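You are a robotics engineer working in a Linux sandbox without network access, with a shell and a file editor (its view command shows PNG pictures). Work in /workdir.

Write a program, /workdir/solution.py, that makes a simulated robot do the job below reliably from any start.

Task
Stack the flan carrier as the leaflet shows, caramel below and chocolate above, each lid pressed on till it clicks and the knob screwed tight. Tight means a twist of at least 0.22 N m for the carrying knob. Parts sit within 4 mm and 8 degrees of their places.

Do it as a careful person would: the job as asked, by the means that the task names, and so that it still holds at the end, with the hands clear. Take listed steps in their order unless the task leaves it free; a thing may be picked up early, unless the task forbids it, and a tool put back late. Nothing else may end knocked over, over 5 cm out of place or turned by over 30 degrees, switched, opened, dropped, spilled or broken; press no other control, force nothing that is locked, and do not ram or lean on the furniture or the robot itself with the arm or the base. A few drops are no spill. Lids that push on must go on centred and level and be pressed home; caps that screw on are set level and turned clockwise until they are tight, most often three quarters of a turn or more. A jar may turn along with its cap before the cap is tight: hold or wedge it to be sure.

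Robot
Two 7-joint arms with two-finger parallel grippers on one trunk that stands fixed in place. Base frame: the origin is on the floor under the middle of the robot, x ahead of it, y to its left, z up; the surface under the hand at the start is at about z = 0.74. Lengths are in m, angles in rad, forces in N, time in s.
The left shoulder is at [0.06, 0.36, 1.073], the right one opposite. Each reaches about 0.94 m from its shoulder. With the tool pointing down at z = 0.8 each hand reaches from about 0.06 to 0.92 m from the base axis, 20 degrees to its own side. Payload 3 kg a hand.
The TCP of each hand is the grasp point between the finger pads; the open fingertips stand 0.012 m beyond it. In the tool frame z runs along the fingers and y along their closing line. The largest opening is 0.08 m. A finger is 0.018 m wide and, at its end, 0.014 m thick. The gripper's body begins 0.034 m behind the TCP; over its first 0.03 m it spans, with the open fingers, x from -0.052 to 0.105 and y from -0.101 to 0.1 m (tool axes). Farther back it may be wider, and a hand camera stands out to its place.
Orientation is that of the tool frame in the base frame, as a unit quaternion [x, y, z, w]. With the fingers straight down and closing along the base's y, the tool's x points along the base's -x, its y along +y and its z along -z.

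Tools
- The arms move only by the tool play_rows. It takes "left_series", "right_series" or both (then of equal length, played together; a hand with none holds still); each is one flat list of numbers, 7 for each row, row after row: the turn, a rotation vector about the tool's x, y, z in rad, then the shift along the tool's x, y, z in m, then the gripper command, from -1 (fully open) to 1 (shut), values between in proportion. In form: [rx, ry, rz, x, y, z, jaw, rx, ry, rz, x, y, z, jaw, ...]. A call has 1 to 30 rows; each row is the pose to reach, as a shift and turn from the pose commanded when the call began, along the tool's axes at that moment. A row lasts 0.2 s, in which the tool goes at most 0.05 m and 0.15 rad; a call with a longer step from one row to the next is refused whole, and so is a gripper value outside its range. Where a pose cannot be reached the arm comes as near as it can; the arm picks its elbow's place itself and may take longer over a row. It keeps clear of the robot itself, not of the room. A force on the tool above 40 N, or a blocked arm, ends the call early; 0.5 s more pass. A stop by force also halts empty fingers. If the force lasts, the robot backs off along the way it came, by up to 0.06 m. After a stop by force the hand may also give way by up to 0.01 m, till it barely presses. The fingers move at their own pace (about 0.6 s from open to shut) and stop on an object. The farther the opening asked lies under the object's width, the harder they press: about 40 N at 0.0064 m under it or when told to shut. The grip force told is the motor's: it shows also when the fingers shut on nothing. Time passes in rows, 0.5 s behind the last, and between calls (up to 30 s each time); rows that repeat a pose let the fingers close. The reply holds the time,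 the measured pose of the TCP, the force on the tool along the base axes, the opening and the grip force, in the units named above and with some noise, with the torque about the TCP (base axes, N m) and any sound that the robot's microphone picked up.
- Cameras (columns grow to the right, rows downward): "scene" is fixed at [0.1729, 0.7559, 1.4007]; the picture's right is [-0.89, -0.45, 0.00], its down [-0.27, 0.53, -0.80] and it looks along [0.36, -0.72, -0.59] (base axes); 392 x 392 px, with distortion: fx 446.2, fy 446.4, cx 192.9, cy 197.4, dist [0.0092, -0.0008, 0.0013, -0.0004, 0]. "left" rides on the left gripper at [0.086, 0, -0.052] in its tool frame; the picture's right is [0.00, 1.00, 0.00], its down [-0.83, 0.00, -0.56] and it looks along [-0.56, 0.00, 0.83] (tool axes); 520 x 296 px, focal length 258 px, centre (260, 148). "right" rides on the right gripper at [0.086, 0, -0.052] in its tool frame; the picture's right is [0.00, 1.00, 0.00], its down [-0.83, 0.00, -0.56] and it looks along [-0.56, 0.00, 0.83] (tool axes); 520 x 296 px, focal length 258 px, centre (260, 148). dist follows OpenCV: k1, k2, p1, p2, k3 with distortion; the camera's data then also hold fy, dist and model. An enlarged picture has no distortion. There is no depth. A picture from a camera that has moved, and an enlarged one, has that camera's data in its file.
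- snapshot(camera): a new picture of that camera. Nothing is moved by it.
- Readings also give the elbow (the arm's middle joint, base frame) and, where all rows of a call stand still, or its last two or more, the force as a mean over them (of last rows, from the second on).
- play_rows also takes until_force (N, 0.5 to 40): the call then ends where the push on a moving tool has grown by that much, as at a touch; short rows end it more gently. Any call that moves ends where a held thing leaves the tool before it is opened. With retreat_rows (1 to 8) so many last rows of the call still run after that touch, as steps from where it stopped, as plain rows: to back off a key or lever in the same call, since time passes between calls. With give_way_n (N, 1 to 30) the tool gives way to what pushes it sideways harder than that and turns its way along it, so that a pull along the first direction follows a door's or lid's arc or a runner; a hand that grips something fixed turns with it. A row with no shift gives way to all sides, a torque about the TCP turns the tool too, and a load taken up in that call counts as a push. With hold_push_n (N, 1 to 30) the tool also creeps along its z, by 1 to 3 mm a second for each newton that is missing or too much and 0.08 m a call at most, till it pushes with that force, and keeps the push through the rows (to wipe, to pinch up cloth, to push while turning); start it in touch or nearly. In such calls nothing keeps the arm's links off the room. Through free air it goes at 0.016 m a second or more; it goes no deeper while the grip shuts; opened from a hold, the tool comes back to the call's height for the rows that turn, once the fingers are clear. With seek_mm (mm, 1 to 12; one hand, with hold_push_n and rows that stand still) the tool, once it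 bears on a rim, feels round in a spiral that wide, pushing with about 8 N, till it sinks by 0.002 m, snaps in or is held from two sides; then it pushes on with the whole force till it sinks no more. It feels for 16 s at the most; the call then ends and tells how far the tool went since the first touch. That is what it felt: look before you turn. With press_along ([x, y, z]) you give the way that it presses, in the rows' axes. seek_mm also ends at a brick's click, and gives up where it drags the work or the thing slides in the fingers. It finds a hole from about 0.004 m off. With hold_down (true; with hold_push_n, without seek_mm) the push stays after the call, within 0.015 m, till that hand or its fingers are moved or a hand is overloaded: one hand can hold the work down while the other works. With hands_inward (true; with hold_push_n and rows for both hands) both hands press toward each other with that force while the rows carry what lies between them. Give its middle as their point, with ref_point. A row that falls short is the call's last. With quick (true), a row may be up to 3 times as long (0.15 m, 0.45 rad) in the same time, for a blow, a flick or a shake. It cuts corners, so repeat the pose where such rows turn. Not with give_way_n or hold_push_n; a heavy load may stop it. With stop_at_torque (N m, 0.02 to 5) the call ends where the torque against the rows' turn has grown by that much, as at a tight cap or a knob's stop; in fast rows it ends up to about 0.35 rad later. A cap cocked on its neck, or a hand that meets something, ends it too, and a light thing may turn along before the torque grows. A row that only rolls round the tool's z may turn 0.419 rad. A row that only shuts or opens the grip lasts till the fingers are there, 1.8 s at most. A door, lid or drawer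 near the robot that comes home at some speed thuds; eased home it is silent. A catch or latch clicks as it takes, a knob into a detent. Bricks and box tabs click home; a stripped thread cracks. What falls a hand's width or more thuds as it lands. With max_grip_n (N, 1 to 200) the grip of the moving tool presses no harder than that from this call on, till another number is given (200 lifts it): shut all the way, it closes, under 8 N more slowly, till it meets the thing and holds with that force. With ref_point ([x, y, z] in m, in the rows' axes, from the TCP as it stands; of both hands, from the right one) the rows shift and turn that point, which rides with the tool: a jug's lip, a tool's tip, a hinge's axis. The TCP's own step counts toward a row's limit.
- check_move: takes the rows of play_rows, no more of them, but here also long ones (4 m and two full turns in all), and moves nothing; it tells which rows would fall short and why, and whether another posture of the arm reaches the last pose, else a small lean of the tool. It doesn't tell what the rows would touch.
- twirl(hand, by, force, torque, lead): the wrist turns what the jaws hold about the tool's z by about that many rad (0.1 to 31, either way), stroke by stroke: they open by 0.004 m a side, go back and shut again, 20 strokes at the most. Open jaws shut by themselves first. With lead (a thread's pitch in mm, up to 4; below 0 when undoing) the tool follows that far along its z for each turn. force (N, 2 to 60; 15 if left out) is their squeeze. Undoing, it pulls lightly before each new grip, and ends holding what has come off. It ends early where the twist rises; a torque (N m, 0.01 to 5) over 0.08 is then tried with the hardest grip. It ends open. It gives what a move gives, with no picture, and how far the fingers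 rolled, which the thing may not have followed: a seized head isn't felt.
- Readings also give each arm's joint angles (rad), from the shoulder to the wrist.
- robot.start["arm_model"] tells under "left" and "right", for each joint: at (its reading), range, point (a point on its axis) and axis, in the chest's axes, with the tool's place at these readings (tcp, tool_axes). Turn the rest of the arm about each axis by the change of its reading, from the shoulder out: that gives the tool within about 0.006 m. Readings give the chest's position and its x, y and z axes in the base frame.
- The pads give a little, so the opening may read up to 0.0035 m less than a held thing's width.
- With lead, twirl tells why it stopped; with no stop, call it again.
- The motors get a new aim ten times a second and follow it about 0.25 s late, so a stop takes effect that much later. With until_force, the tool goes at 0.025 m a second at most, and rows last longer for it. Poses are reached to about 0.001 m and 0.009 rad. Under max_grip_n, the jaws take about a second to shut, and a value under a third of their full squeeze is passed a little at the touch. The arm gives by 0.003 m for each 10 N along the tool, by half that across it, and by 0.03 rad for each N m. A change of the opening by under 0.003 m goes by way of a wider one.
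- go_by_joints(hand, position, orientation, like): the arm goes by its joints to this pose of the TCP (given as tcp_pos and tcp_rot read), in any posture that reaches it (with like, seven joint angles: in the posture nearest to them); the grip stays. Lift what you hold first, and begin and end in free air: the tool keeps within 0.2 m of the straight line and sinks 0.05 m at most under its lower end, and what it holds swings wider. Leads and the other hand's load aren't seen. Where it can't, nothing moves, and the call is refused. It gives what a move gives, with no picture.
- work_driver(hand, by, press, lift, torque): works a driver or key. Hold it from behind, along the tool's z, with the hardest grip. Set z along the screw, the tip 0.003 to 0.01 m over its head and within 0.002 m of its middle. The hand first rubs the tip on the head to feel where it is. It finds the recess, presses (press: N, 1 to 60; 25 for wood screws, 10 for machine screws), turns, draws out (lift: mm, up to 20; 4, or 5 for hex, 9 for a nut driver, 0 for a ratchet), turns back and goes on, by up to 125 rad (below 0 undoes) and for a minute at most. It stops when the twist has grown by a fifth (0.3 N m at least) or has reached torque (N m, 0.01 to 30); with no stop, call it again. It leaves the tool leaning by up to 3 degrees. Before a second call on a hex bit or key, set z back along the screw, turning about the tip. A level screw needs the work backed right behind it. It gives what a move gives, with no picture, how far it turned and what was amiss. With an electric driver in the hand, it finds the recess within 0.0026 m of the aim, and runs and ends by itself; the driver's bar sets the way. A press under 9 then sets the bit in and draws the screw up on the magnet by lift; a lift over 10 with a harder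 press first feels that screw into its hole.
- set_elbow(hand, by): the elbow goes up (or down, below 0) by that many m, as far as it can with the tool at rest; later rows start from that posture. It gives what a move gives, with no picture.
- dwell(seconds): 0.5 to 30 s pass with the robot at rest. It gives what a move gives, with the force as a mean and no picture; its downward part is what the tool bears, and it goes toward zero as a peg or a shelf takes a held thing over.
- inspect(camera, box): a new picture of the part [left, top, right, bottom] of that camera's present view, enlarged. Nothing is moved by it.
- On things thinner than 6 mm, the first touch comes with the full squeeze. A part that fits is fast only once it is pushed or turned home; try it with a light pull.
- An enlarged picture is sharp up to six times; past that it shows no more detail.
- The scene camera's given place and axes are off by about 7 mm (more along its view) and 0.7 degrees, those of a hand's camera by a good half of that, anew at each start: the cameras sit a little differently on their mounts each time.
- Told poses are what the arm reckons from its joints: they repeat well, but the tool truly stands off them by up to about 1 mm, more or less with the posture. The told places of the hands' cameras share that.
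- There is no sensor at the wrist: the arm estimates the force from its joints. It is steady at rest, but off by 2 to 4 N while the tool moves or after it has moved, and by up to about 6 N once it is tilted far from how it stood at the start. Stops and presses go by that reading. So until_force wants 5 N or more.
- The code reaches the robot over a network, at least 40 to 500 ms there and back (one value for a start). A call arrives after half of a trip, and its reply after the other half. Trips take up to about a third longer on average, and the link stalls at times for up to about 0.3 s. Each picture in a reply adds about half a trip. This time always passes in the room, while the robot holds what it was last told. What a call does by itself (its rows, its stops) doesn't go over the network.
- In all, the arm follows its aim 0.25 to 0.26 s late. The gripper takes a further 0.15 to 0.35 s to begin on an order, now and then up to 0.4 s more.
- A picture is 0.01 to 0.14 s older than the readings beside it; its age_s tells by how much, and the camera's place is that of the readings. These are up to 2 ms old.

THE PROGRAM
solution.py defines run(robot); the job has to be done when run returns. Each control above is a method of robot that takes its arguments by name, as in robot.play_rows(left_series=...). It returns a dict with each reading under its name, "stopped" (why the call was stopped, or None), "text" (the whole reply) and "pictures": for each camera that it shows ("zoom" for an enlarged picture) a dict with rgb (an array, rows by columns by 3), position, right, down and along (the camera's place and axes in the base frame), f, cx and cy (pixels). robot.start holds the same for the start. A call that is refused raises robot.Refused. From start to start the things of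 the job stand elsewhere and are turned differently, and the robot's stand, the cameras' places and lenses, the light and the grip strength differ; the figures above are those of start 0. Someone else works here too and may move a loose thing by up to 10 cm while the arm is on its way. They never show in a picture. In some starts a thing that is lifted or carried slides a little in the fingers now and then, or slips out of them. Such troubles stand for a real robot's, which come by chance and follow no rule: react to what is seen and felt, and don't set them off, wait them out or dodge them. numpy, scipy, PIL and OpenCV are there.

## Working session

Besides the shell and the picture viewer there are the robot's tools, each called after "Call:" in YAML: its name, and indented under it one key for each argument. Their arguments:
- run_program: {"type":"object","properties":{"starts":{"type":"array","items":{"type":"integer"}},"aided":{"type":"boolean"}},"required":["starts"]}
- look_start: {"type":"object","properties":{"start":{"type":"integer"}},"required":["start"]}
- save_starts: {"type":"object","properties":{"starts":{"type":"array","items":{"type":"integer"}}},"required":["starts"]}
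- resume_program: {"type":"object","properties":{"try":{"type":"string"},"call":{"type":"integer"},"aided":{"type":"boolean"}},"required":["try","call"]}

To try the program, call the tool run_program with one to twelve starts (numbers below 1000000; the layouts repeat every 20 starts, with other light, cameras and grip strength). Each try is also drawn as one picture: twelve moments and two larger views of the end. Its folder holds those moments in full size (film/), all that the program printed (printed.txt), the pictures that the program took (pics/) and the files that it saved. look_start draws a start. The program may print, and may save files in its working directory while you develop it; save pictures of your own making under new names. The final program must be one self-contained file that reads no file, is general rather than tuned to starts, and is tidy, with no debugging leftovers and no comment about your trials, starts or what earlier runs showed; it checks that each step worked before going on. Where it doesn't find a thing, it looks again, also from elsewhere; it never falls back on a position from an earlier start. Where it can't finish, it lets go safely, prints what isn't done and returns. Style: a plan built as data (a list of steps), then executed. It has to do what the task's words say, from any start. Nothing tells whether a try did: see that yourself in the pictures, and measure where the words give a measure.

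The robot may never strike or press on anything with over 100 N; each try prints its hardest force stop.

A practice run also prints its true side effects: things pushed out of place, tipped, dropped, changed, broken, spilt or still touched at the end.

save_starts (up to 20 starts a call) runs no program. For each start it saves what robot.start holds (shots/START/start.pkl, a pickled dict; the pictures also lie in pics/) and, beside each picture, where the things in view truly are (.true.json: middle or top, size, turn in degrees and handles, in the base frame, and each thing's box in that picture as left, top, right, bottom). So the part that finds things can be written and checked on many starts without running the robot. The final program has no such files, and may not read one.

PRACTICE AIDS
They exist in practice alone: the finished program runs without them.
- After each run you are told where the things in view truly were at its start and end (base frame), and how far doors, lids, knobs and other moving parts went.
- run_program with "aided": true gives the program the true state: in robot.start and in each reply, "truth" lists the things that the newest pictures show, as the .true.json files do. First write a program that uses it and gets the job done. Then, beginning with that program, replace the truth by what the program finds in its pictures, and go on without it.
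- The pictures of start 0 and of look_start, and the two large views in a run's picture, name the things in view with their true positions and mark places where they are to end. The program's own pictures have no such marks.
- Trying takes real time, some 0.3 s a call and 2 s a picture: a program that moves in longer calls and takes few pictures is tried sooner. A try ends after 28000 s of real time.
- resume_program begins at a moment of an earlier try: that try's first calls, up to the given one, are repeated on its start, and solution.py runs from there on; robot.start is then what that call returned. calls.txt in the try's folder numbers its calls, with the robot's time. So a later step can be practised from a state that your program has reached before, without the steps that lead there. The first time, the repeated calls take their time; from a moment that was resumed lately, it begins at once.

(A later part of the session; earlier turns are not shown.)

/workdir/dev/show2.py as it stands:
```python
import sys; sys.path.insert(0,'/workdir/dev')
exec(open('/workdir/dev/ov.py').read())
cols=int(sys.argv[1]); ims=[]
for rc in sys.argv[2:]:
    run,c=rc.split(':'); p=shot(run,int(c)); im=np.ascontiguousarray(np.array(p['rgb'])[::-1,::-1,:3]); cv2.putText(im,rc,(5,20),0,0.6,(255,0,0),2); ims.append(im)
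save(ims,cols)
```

```bash
cd /workdir; grep -hE "suspect|foreign|\] search" runs/029_start22/log.txt | awk '{n=substr($1,2)+0; if(n>=373&&n<=745) print}' | sed -E 's/ T\([^)]*\)[a-z0-9]*//; s/long spacer@//; s/^\[([0-9]+) [0-9]+ [0-9]+\]/\1/' | awk '/search/||/s0\.[6-9]/' | cut -c1-110 | head -40; echo; grep -hE "suspect|foreign|\] search|TROUBLE|ASTRAY" runs/029_start39/log.txt | awk '{n=substr($1,2)+0; if(n>=502&&n<=640) print}' | sed -E 's/ T\([^)]*\)[a-z0-9]*//; s/knob@//; s/^\[([0-9]+) [0-9]+ [0-9]+\]/\1/' | awk '/search|TROUBLE|foreign/||/s0\.[5-9]/' | cut -c1-110; echo; echo "adopted strays and their cover scores:"; for s in 20 21 24 28 34 43 45 53; do grep -B6 -hE "\] search [0-9] .* s1.00" runs/029_start$s/log.txt | grep suspect | grep -E "s0\.[6-9]|s1\." | sed -E 's/.*\] ([a-z ]+)@([-0-9.,]+) (s[0-9.]+).*/\1 \2 \3/' | tr '\n' ';' | cut -c1-420; echo " <- $s"; done
```

```text
373    suspect [0.5909, 0.1508, 0.754] 0.5760,0.1513,0.7496 s0.64 84
373 search 4 [0.5669, -0.0012, 0.9341] 0.5760,0.1513,0.7496 s1.00 84
395 search 4 [0.595, 0.1548, 0.7515] None None
414    suspect [0.5549, -0.1292, 0.758] 0.5419,-0.1287,0.7544 s0.68 81
414 search 4 [0.5469, -0.0492, 0.74] 0.5419,-0.1287,0.7544 s1.00 81
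431    suspect [0.5531, -0.1282, 0.754] 0.5386,-0.1264,0.7494 s0.69 79
431 search 4 [0.5611, -0.1282, 0.7576] 0.5386,-0.1264,0.7494 s1.00 79
452    suspect [0.5537, -0.128, 0.754] 0.5388,-0.1268,0.7494 s0.70 78
452 search 4 [0.5577, -0.128, 0.7533] 0.5388,-0.1268,0.7494 s1.00 78
467    suspect [0.5498, -0.1269, 0.758] 0.5359,-0.1222,0.7492 s0.67 74
467 search 4 [0.5578, -0.1269, 0.7536] 0.5359,-0.1222,0.7492 s1.00 74
484    suspect [0.5505, -0.1252, 0.754] 0.5349,-0.1230,0.7524 s0.66 79
484 search 4 [0.5545, -0.1252, 0.7545] 0.5349,-0.1230,0.7524 s1.00 79
503    suspect [0.5499, -0.1253, 0.758] 0.5333,-0.1211,0.7531 s0.64 74
503 search 4 [0.5539, -0.1253, 0.756] 0.5333,-0.1211,0.7531 s1.00 74
531    suspect [0.6848, 0.172, 0.762] 0.7034,0.1767,0.7488 s0.69 54
531 search 4 [0.6648, -0.012, 0.7595] 0.7034,0.1767,0.7488 s1.00 54
562    suspect [0.6116, 0.1261, 0.75] 0.5881,0.1341,0.7496 s0.61 87
562 search 4 [0.5476, -0.0499, 0.7595] 0.5881,0.1341,0.7496 s1.00 87
580 search 4 [0.6068, 0.1285, 0.7507] None None
591 search 4 [0.688, 0.1732, 0.7602] None None
605    suspect [0.6048, 0.16, 0.762] 0.5865,0.1525,0.7575 s0.65 82
605 search 4 [0.6648, -0.012, 0.7595] 0.5865,0.1525,0.7575 s1.00 82
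625 search 4 [0.6048, 0.1588, 0.7601] None None
637 search 4 [0.5539, -0.1253, 0.756] None None
649 search 4 [0.595, 0.1548, 0.7515] None None
660 search 4 [0.42, 0.0, 0.74] None None
679 search 4 [0.6048, 0.1588, 0.7601] None None
693    suspect [0.6476, 0.1221, 0.754] 0.6613,0.1141,0.7496 s0.61 89
693 search 4 [0.5476, -0.0499, 0.7595] 0.6613,0.1141,0.7496 s1.00 89
718 search 4 [0.6476, 0.128, 0.7501] None None
729 search 4 [0.688, 0.1732, 0.7602] None None
745    suspect [0.6608, 0.124, 0.75] 0.6386,0.1369,0.7495 s0.62 81
745 search 4 [0.6648, -0.012, 0.7595] 0.6386,0.1369,0.7495 s1.00 81

505 TROUBLE the knob slipped out of the fingers
505 ASTRAY 0.5856,0.0926,0.9028 s0.91 [('flan carrier base', [0.586, 0.094, 0.808], 0), ('short spacer', [0.58
529 search 4 [0.5856, 0.0926, 0.9028] None None
548 search 4 [0.5856, 0.0924, 0.9295] None None
567 search 4 [0.5856, 0.0924, 0.9295] None None
578    suspect [0.824, -0.192, 0.758] 0.8240,-0.1837,0.7559 s0.76 88
578 search 4 [0.68, 0.0, 0.74] 0.8240,-0.1837,0.7559 s1.00 88
602 search 4 [0.7008, -0.1987, 0.7668] None None
616    suspect [0.588, 0.142, 0.766] 0.6137,0.1527,0.7490 s0.65 51
616 search 4 [0.68, 0.25, 0.74] 0.6137,0.1527,0.7490 s1.00 51
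616 TROUBLE no hand can get at the fallen knob
629    suspect [0.5895, 0.1352, 0.766] 0.6093,0.1529,0.7464 s0.53 36
629 search 4 [0.5935, 0.1472, 0.7657] None None

adopted strays and their cover scores:
long spacer 0.4639,-0.1342,0.7575 s0.72;knob 0.4959,-0.0914,0.7513 s0.86;
 <- 20
long spacer 0.5515,0.0989,0.7669 s0.63;long spacer 0.5993,0.1464,0.7569 s0.60;long spacer 0.5964,0.1452,0.7574 s0.65;long spacer 0.5970,0.1483,0.7574 s0.67;
 <- 21
knob 0.6134,-0.1790,0.7522 s0.77;
 <- 24
 <- 28
yellow lid 0.6039,0.2019,0.7789 s0.83;
 <- 34
short spacer 0.7225,0.1140,0.7496 s0.93;short spacer 0.5270,0.0291,0.7496 s0.92;short spacer 0.5581,-0.0027,0.7499 s0.93;knob 0.8025,-0.1049,0.7513 s0.80;
 <- 43
yellow lid 0.5527,0.0619,0.7823 s0.90;yellow lid 0.5344,0.3238,0.7706 s0.94;yellow lid 0.5357,0.3248,0.7705 s0.95;yellow lid 0.5361,0.3213,0.7705 s0.94;yellow lid 0.5361,0.3238,0.7706 s0.94;yellow lid 0.5342,0.3248,0.7706 s0.94;yellow lid 0.5342,0.3235,0.7706 s0.94;yellow lid 0.5865,-0.0661,0.7644 s0.95;yellow lid 0.5533,0.1855,0.7629 s0.97;yellow lid 0.5383,0.2155,0.7624 s0.98;yellow lid 0.5389,0.1987,0.7629 s0.97;y
 <- 45
long spacer 0.5928,-0.0268,0.7496 s0.86;long spacer 0.6119,-0.2081,0.7496 s0.96;long spacer 0.4859,0.3541,0.7496 s0.98;
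 <- 53
```

```bash
cd /workdir; python dev/show2.py 3 029_start22:368 029_start22:370 029_start22:414 029_start39:524 029_start39:527 029_start21:700
```

```text
(no output)
```

View /tmp/m.png

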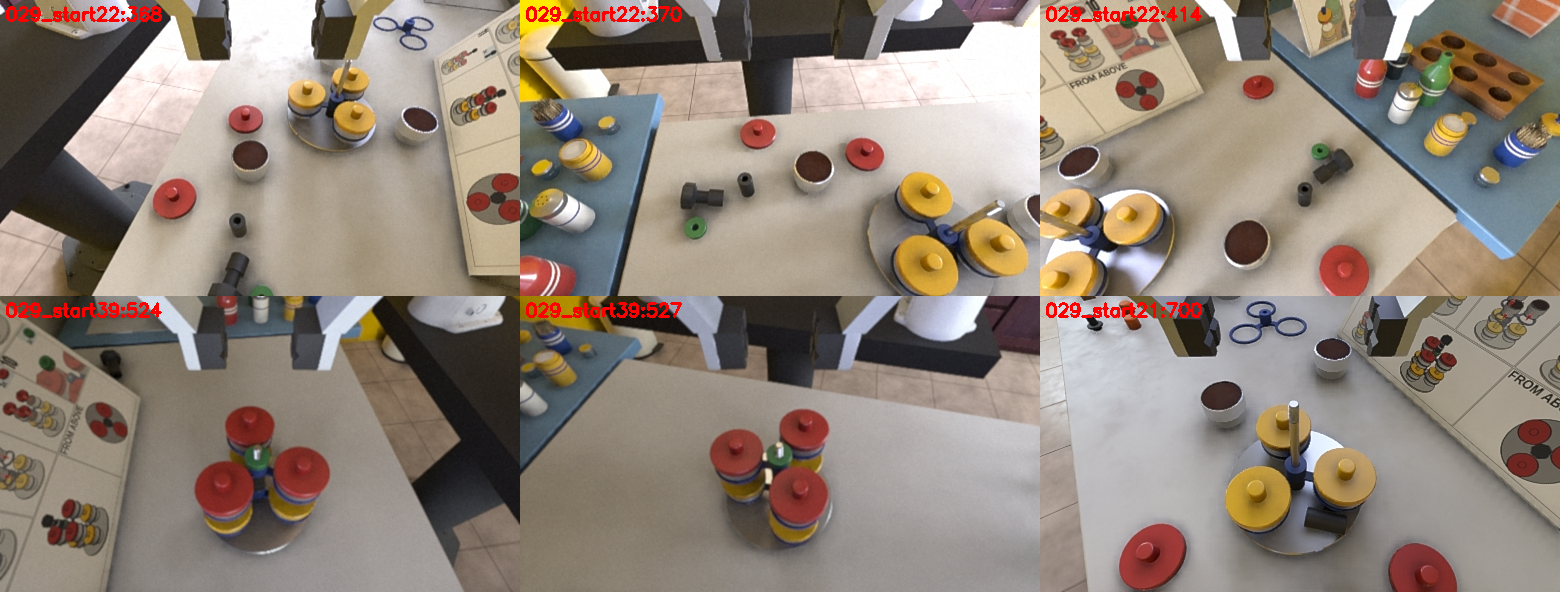

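```bash
cd /workdir; awk '{n=substr($1,2)+0; if(n>=578&&n<=604) print}' runs/029_start39/log.txt | grep -v "hardest" | cut -c1-170 | head -30; python dev/show2.py 3 029_start39:574 029_start39:578 029_start39:587 029_start39:596 029_start39:599 029_start39:602
```

```text
[578 1355 2430]    suspect [0.824, -0.192, 0.758] knob@0.8240,-0.1837,0.7559 s0.76 88
[578 1355 2431]    new short spacer@1.0119,0.0629 s0.45
[578 1355 2431]    new short spacer@1.0883,0.0350 s0.47
[578 1355 2433]    new red lid@0.9726,-0.0371 s0.43
[578 1355 2433]    new washer@1.0045,-0.0729 s0.61
[578 1355 2433]    new washer@1.0902,-0.1212 s0.87
[578 1355 2433] search 4 [0.68, 0.0, 0.74] knob@0.8240,-0.1837,0.7559 s1.00 88
[578 1355 2433] rescue right [0.8378, -0.2175, 0.7574] [82.0, -10.0, 77.0] 0.0063 0.5
[580 1376 2457] elbow right [0.433, -0.246, -0.787, 2.135, -0.187, 1.185, -0.271]
[581 1378 2458]    ! right [0.5201, -0.5622, 1.1188] ['right hand out of reach, approached as far as the arm can: row 1']
[585 1390 2470] rescue grip [0.8379, -0.2177, 0.7573] 0.0311
[591 1407 2497] down knob@0.7008,-0.1987 s100.00
[592 1408 2498] elbow right [1.34, 0.997, -1.091, 1.995, -0.981, 0.3, -0.874]
[593 1410 2500]    ! right [0.7053, -0.1962, 0.8805] ['right hand out of reach, approached as far as the arm can: row 1']
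[600 1429 2536]    ! right [0.6874, -0.1682, 1.0405] ['heard: thud']
[602 1432 2571]    suspect [0.8488, -0.3507, 0.87] knob@0.8791,-0.3396,0.8372 s0.48 48
[602 1432 2592]    suspect [0.8008, -0.0387, 0.782] knob@0.7992,-0.0410,0.7918 s0.13 140
[602 1432 2614]    suspect [0.5528, -0.3827, 0.798] knob@0.5350,-0.3871,0.7639 s0.38 25
[602 1432 2638]    suspect [0.5288, -0.1187, 0.818] knob@0.5333,-0.1070,0.8065 s0.22 3
[602 1432 2640]    new washer@0.9388,0.0676 s0.60
[602 1432 2641]    new red lid@0.5653,-0.3978 s0.41
[602 1432 2643]    new short spacer@1.0505,-0.0267 s0.61
[602 1432 2643]    new red lid@0.5973,-0.4233 s0.42
[602 1432 2643]    new washer@0.9805,-0.0766 s0.45
[602 1432 2643] search 4 [0.7008, -0.1987, 0.7668] None None
[604 1467 2685] elbow left [0.689, -0.351, -0.993, 2.135, -0.316, 1.218, -0.161]
```

View /tmp/m.png

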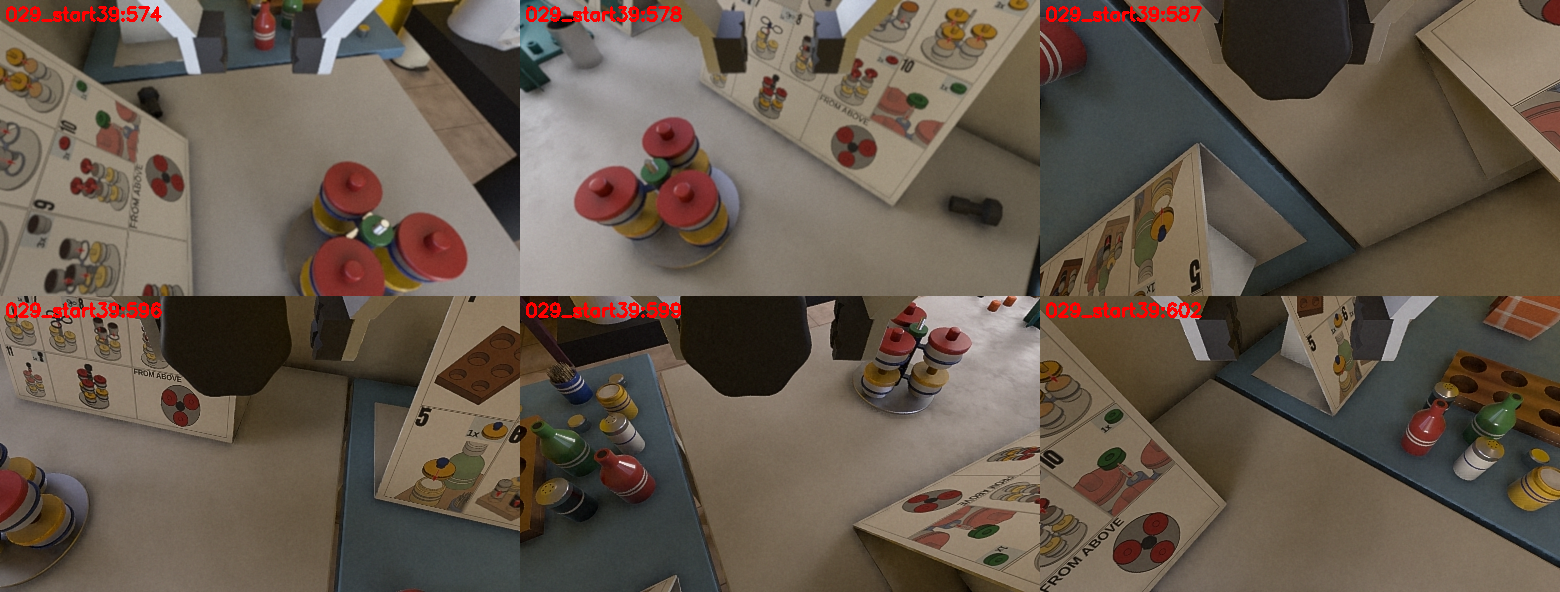

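```bash
cd /workdir && wc -l src/*.py && cat src/a_head.py && cat dev/build.py && cat dev/ed.py
```

```text
  165 src/a_head.py
  582 src/b_vision.py
  246 src/c_arm.py
  448 src/d_scene.py
  504 src/e_job.py
 1945 total
"""Stacks the flan carrier: spacers, racks, cups, lids, washer and carrying knob.

The hand cameras survey the table and are calibrated on what they see. Each part is
found again just before it is gripped, measured in the fingers, set on its measured
place under a force guard, and looked at before the next step begins.
"""
import math
from dataclasses import dataclass, field, replace
from functools import cached_property
from itertools import product
from typing import Optional

import cv2
import numpy as np
from scipy import ndimage
from scipy.optimize import differential_evolution, least_squares
from scipy.sparse.csgraph import connected_components
from scipy.spatial import cKDTree
from scipy.spatial.distance import cdist
from scipy.spatial.transform import Rotation

TABLE = 0.74
TAU = 2 * math.pi
UP = np.array([0.0, 0.0, 1.0])
DOWN = np.diag([-1.0, 1.0, -1.0])
rad = math.radians


# ---------------------------------------------------------------- the parts

@dataclass(frozen=True)
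class Kind:
    """A part as upright cylinders (radius, bottom, top), with where it is gripped.

    waist is the height of its widest section, by which it is taken when it has toppled;
    a part that is too flat to topple has none.
    """
    name: str
    colour: str
    count: int
    drums: tuple
    radius: float
    height: float
    grip_height: float = 0.0
    grip_width: float = 0.0
    waist: float = 0.0

    @property
    def steady(self):
        """The tilt from which the part safely drops back on its foot."""
        return 0.75 * math.atan2(self.drums[0][0], self.height / 2)


RING_OFFSET = 0.048
RING = (0.0286, 0.0241, 0.0016, 0.0038)
CUP_DRUMS = ((0.0247, 0.0406, 0.0395),)
LID_DRUMS = ((0.0292, 0.001, 0.0073), (0.0076, 0.009, 0.022))
KNOB_DRUMS = ((0.0115, 0.0005, 0.02), (0.0075, 0.02, 0.04), (0.0175, 0.04, 0.053))

BASE = Kind("base", "steel", 1, ((0.0757, 0.0075, 0.008), (0.0035, 0.008, 0.136)), 0.076, 0.137)
SHORT = Kind("short spacer", "black", 1, ((0.0096, 0.0004, 0.0197),), 0.01, 0.02, 0.018, 0.02, 0.01)
LONG = Kind("long spacer", "black", 1, ((0.0096, 0.0, 0.039),), 0.01, 0.04, 0.036, 0.02, 0.02)
RACK = Kind("rack", "blue", 2, ((0.0105, 0.0005, 0.0217),), 0.077, 0.022, 0.02, 0.022)
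CARAMEL = Kind("caramel cup", "caramel", 3, CUP_DRUMS, 0.027, 0.04, 0.037, 0.054, 0.03)
CHOCOLATE = Kind("chocolate cup", "chocolate", 3, CUP_DRUMS, 0.027, 0.04, 0.037, 0.054, 0.03)
YELLOW = Kind("yellow lid", "yellow", 3, LID_DRUMS, 0.03, 0.023, 0.023, 0.016, 0.004)
RED = Kind("red lid", "red", 3, LID_DRUMS, 0.03, 0.023, 0.023, 0.016, 0.004)
WASHER = Kind("washer", "green", 1, ((0.0132, 0.0, 0.0075),), 0.014, 0.008, 0.0138, 0.028)
KNOB = Kind("knob", "black", 1, KNOB_DRUMS, 0.019, 0.054, 0.0495, 0.037, 0.046)
TIN = Kind("cup's steel", "steel", 6, ((0.0227, 0.0003, 0.02), (0.0268, 0.02, 0.0398)), 0.027, 0.04)
FINGER = Kind("finger", "black", 2, ((0.0105, 0.0, 0.06),), 0.0105, 0.06)
LOOSE = (SHORT, LONG, RACK, CARAMEL, CHOCOLATE, YELLOW, RED, WASHER, KNOB)


@dataclass(eq=False)
class Part:
    """A part's pose: the middle of its underside and its axes, in the base frame."""
    kind: Kind
    pos: np.ndarray
    rot: np.ndarray = field(default_factory=lambda: np.eye(3))
    score: float = 0.0

    @property
    def yaw(self):
        return math.atan2(self.rot[1, 0], self.rot[0, 0])

    @property
    def axis(self):
        return self.rot[:, 2]

    @property
    def tilt(self):
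        return math.atan2(math.hypot(*self.axis[:2]), self.axis[2])

    @property
    def toppled(self):
        return self.tilt > rad(50)

    @property
    def middle(self):
        return self.pos + self.axis * (self.kind.drums[0][1] + self.kind.drums[-1][2]) / 2

    def hold(self, closing=np.zeros(3)):
        """The point at which fingers that close along a line take the part, and its width there."""
        kind, lengthwise = self.kind, abs(self.axis @ closing)
        if not self.toppled:
            return self.pos + self.axis * kind.grip_height, kind.grip_width
        return (self.pos + self.axis * (kind.waist + lengthwise * (kind.height / 2 - kind.waist)),
                2 * kind.radius * math.sqrt(max(0, 1 - lengthwise ** 2)) + kind.height * lengthwise)

    def follow(self, old, new):
        """This part after the frame that it rides on has gone from old to new."""
        change = new.rot @ old.rot.T
        return replace(self, pos=new.pos + change @ (self.pos - old.pos), rot=change @ self.rot)


class Trouble(Exception):
    """An attempt at a step did not work."""


class FellShort(Trouble):
    """A hand did not get where it was sent."""


class Astray(Trouble):
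    """A part has left the fingers and is not known to be at its place."""

    def __init__(self, part, why):
        super().__init__(f"the {part.kind.name} {why}")
        self.part = part


def best(parts):
    return max(parts, key=lambda part: part.score)


def turn(vector):
    return Rotation.from_rotvec(vector).as_matrix()


def spin(yaw):
    return turn([0.0, 0.0, yaw])


def heading(angle):
    return np.array([math.cos(angle), math.sin(angle), 0.0])


def wrap(angle, period=TAU):
    return (angle + period / 2) % period - period / 2


def gap(a, b):
    """Distance of two points seen from above."""
    return math.hypot(a[0] - b[0], a[1] - b[1])


def at_height(point, z):
    return np.array([point[0], point[1], z])


def circle(radius, count):
    angles = np.linspace(0, TAU, count, endpoint=False)
    return radius * np.stack([np.cos(angles), np.sin(angles), 0 * angles], 1)

import sys,glob,re
final='final' in sys.argv
text='\n'.join(open(f).read().rstrip('\n')+'\n\n' for f in sorted(glob.glob('/workdir/src/*.py'))).rstrip('\n')+'\n'
if final:
    text=''.join(l for l in text.splitlines(True) if not l.rstrip().endswith('#D'))
    text=re.sub(r'traced\((self\.robot\.\w+\([^()]*\))\)',r'\1',text)
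else: text+=open('/workdir/dev/debug.py').read()
open('/workdir/solution.py','w').write(text); compile(text,'solution.py','exec'); print(len(text.splitlines()),'lines')
def edit(path, pairs):
    s=open('/workdir/'+path).read()
    for a,b in pairs:
        assert s.count(a)==1,(path,a[:70],s.count(a))
        s=s.replace(a,b)
    open('/workdir/'+path,'w').write(s)
def between(path,a,b,new):
    s=open('/workdir/'+path).read(); assert s.count(a)==1,(a,s.count(a)); i=s.index(a); j=s.index(b,i) if b else len(s)
    open('/workdir/'+path,'w').write(s[:i]+new+s[j:])
```

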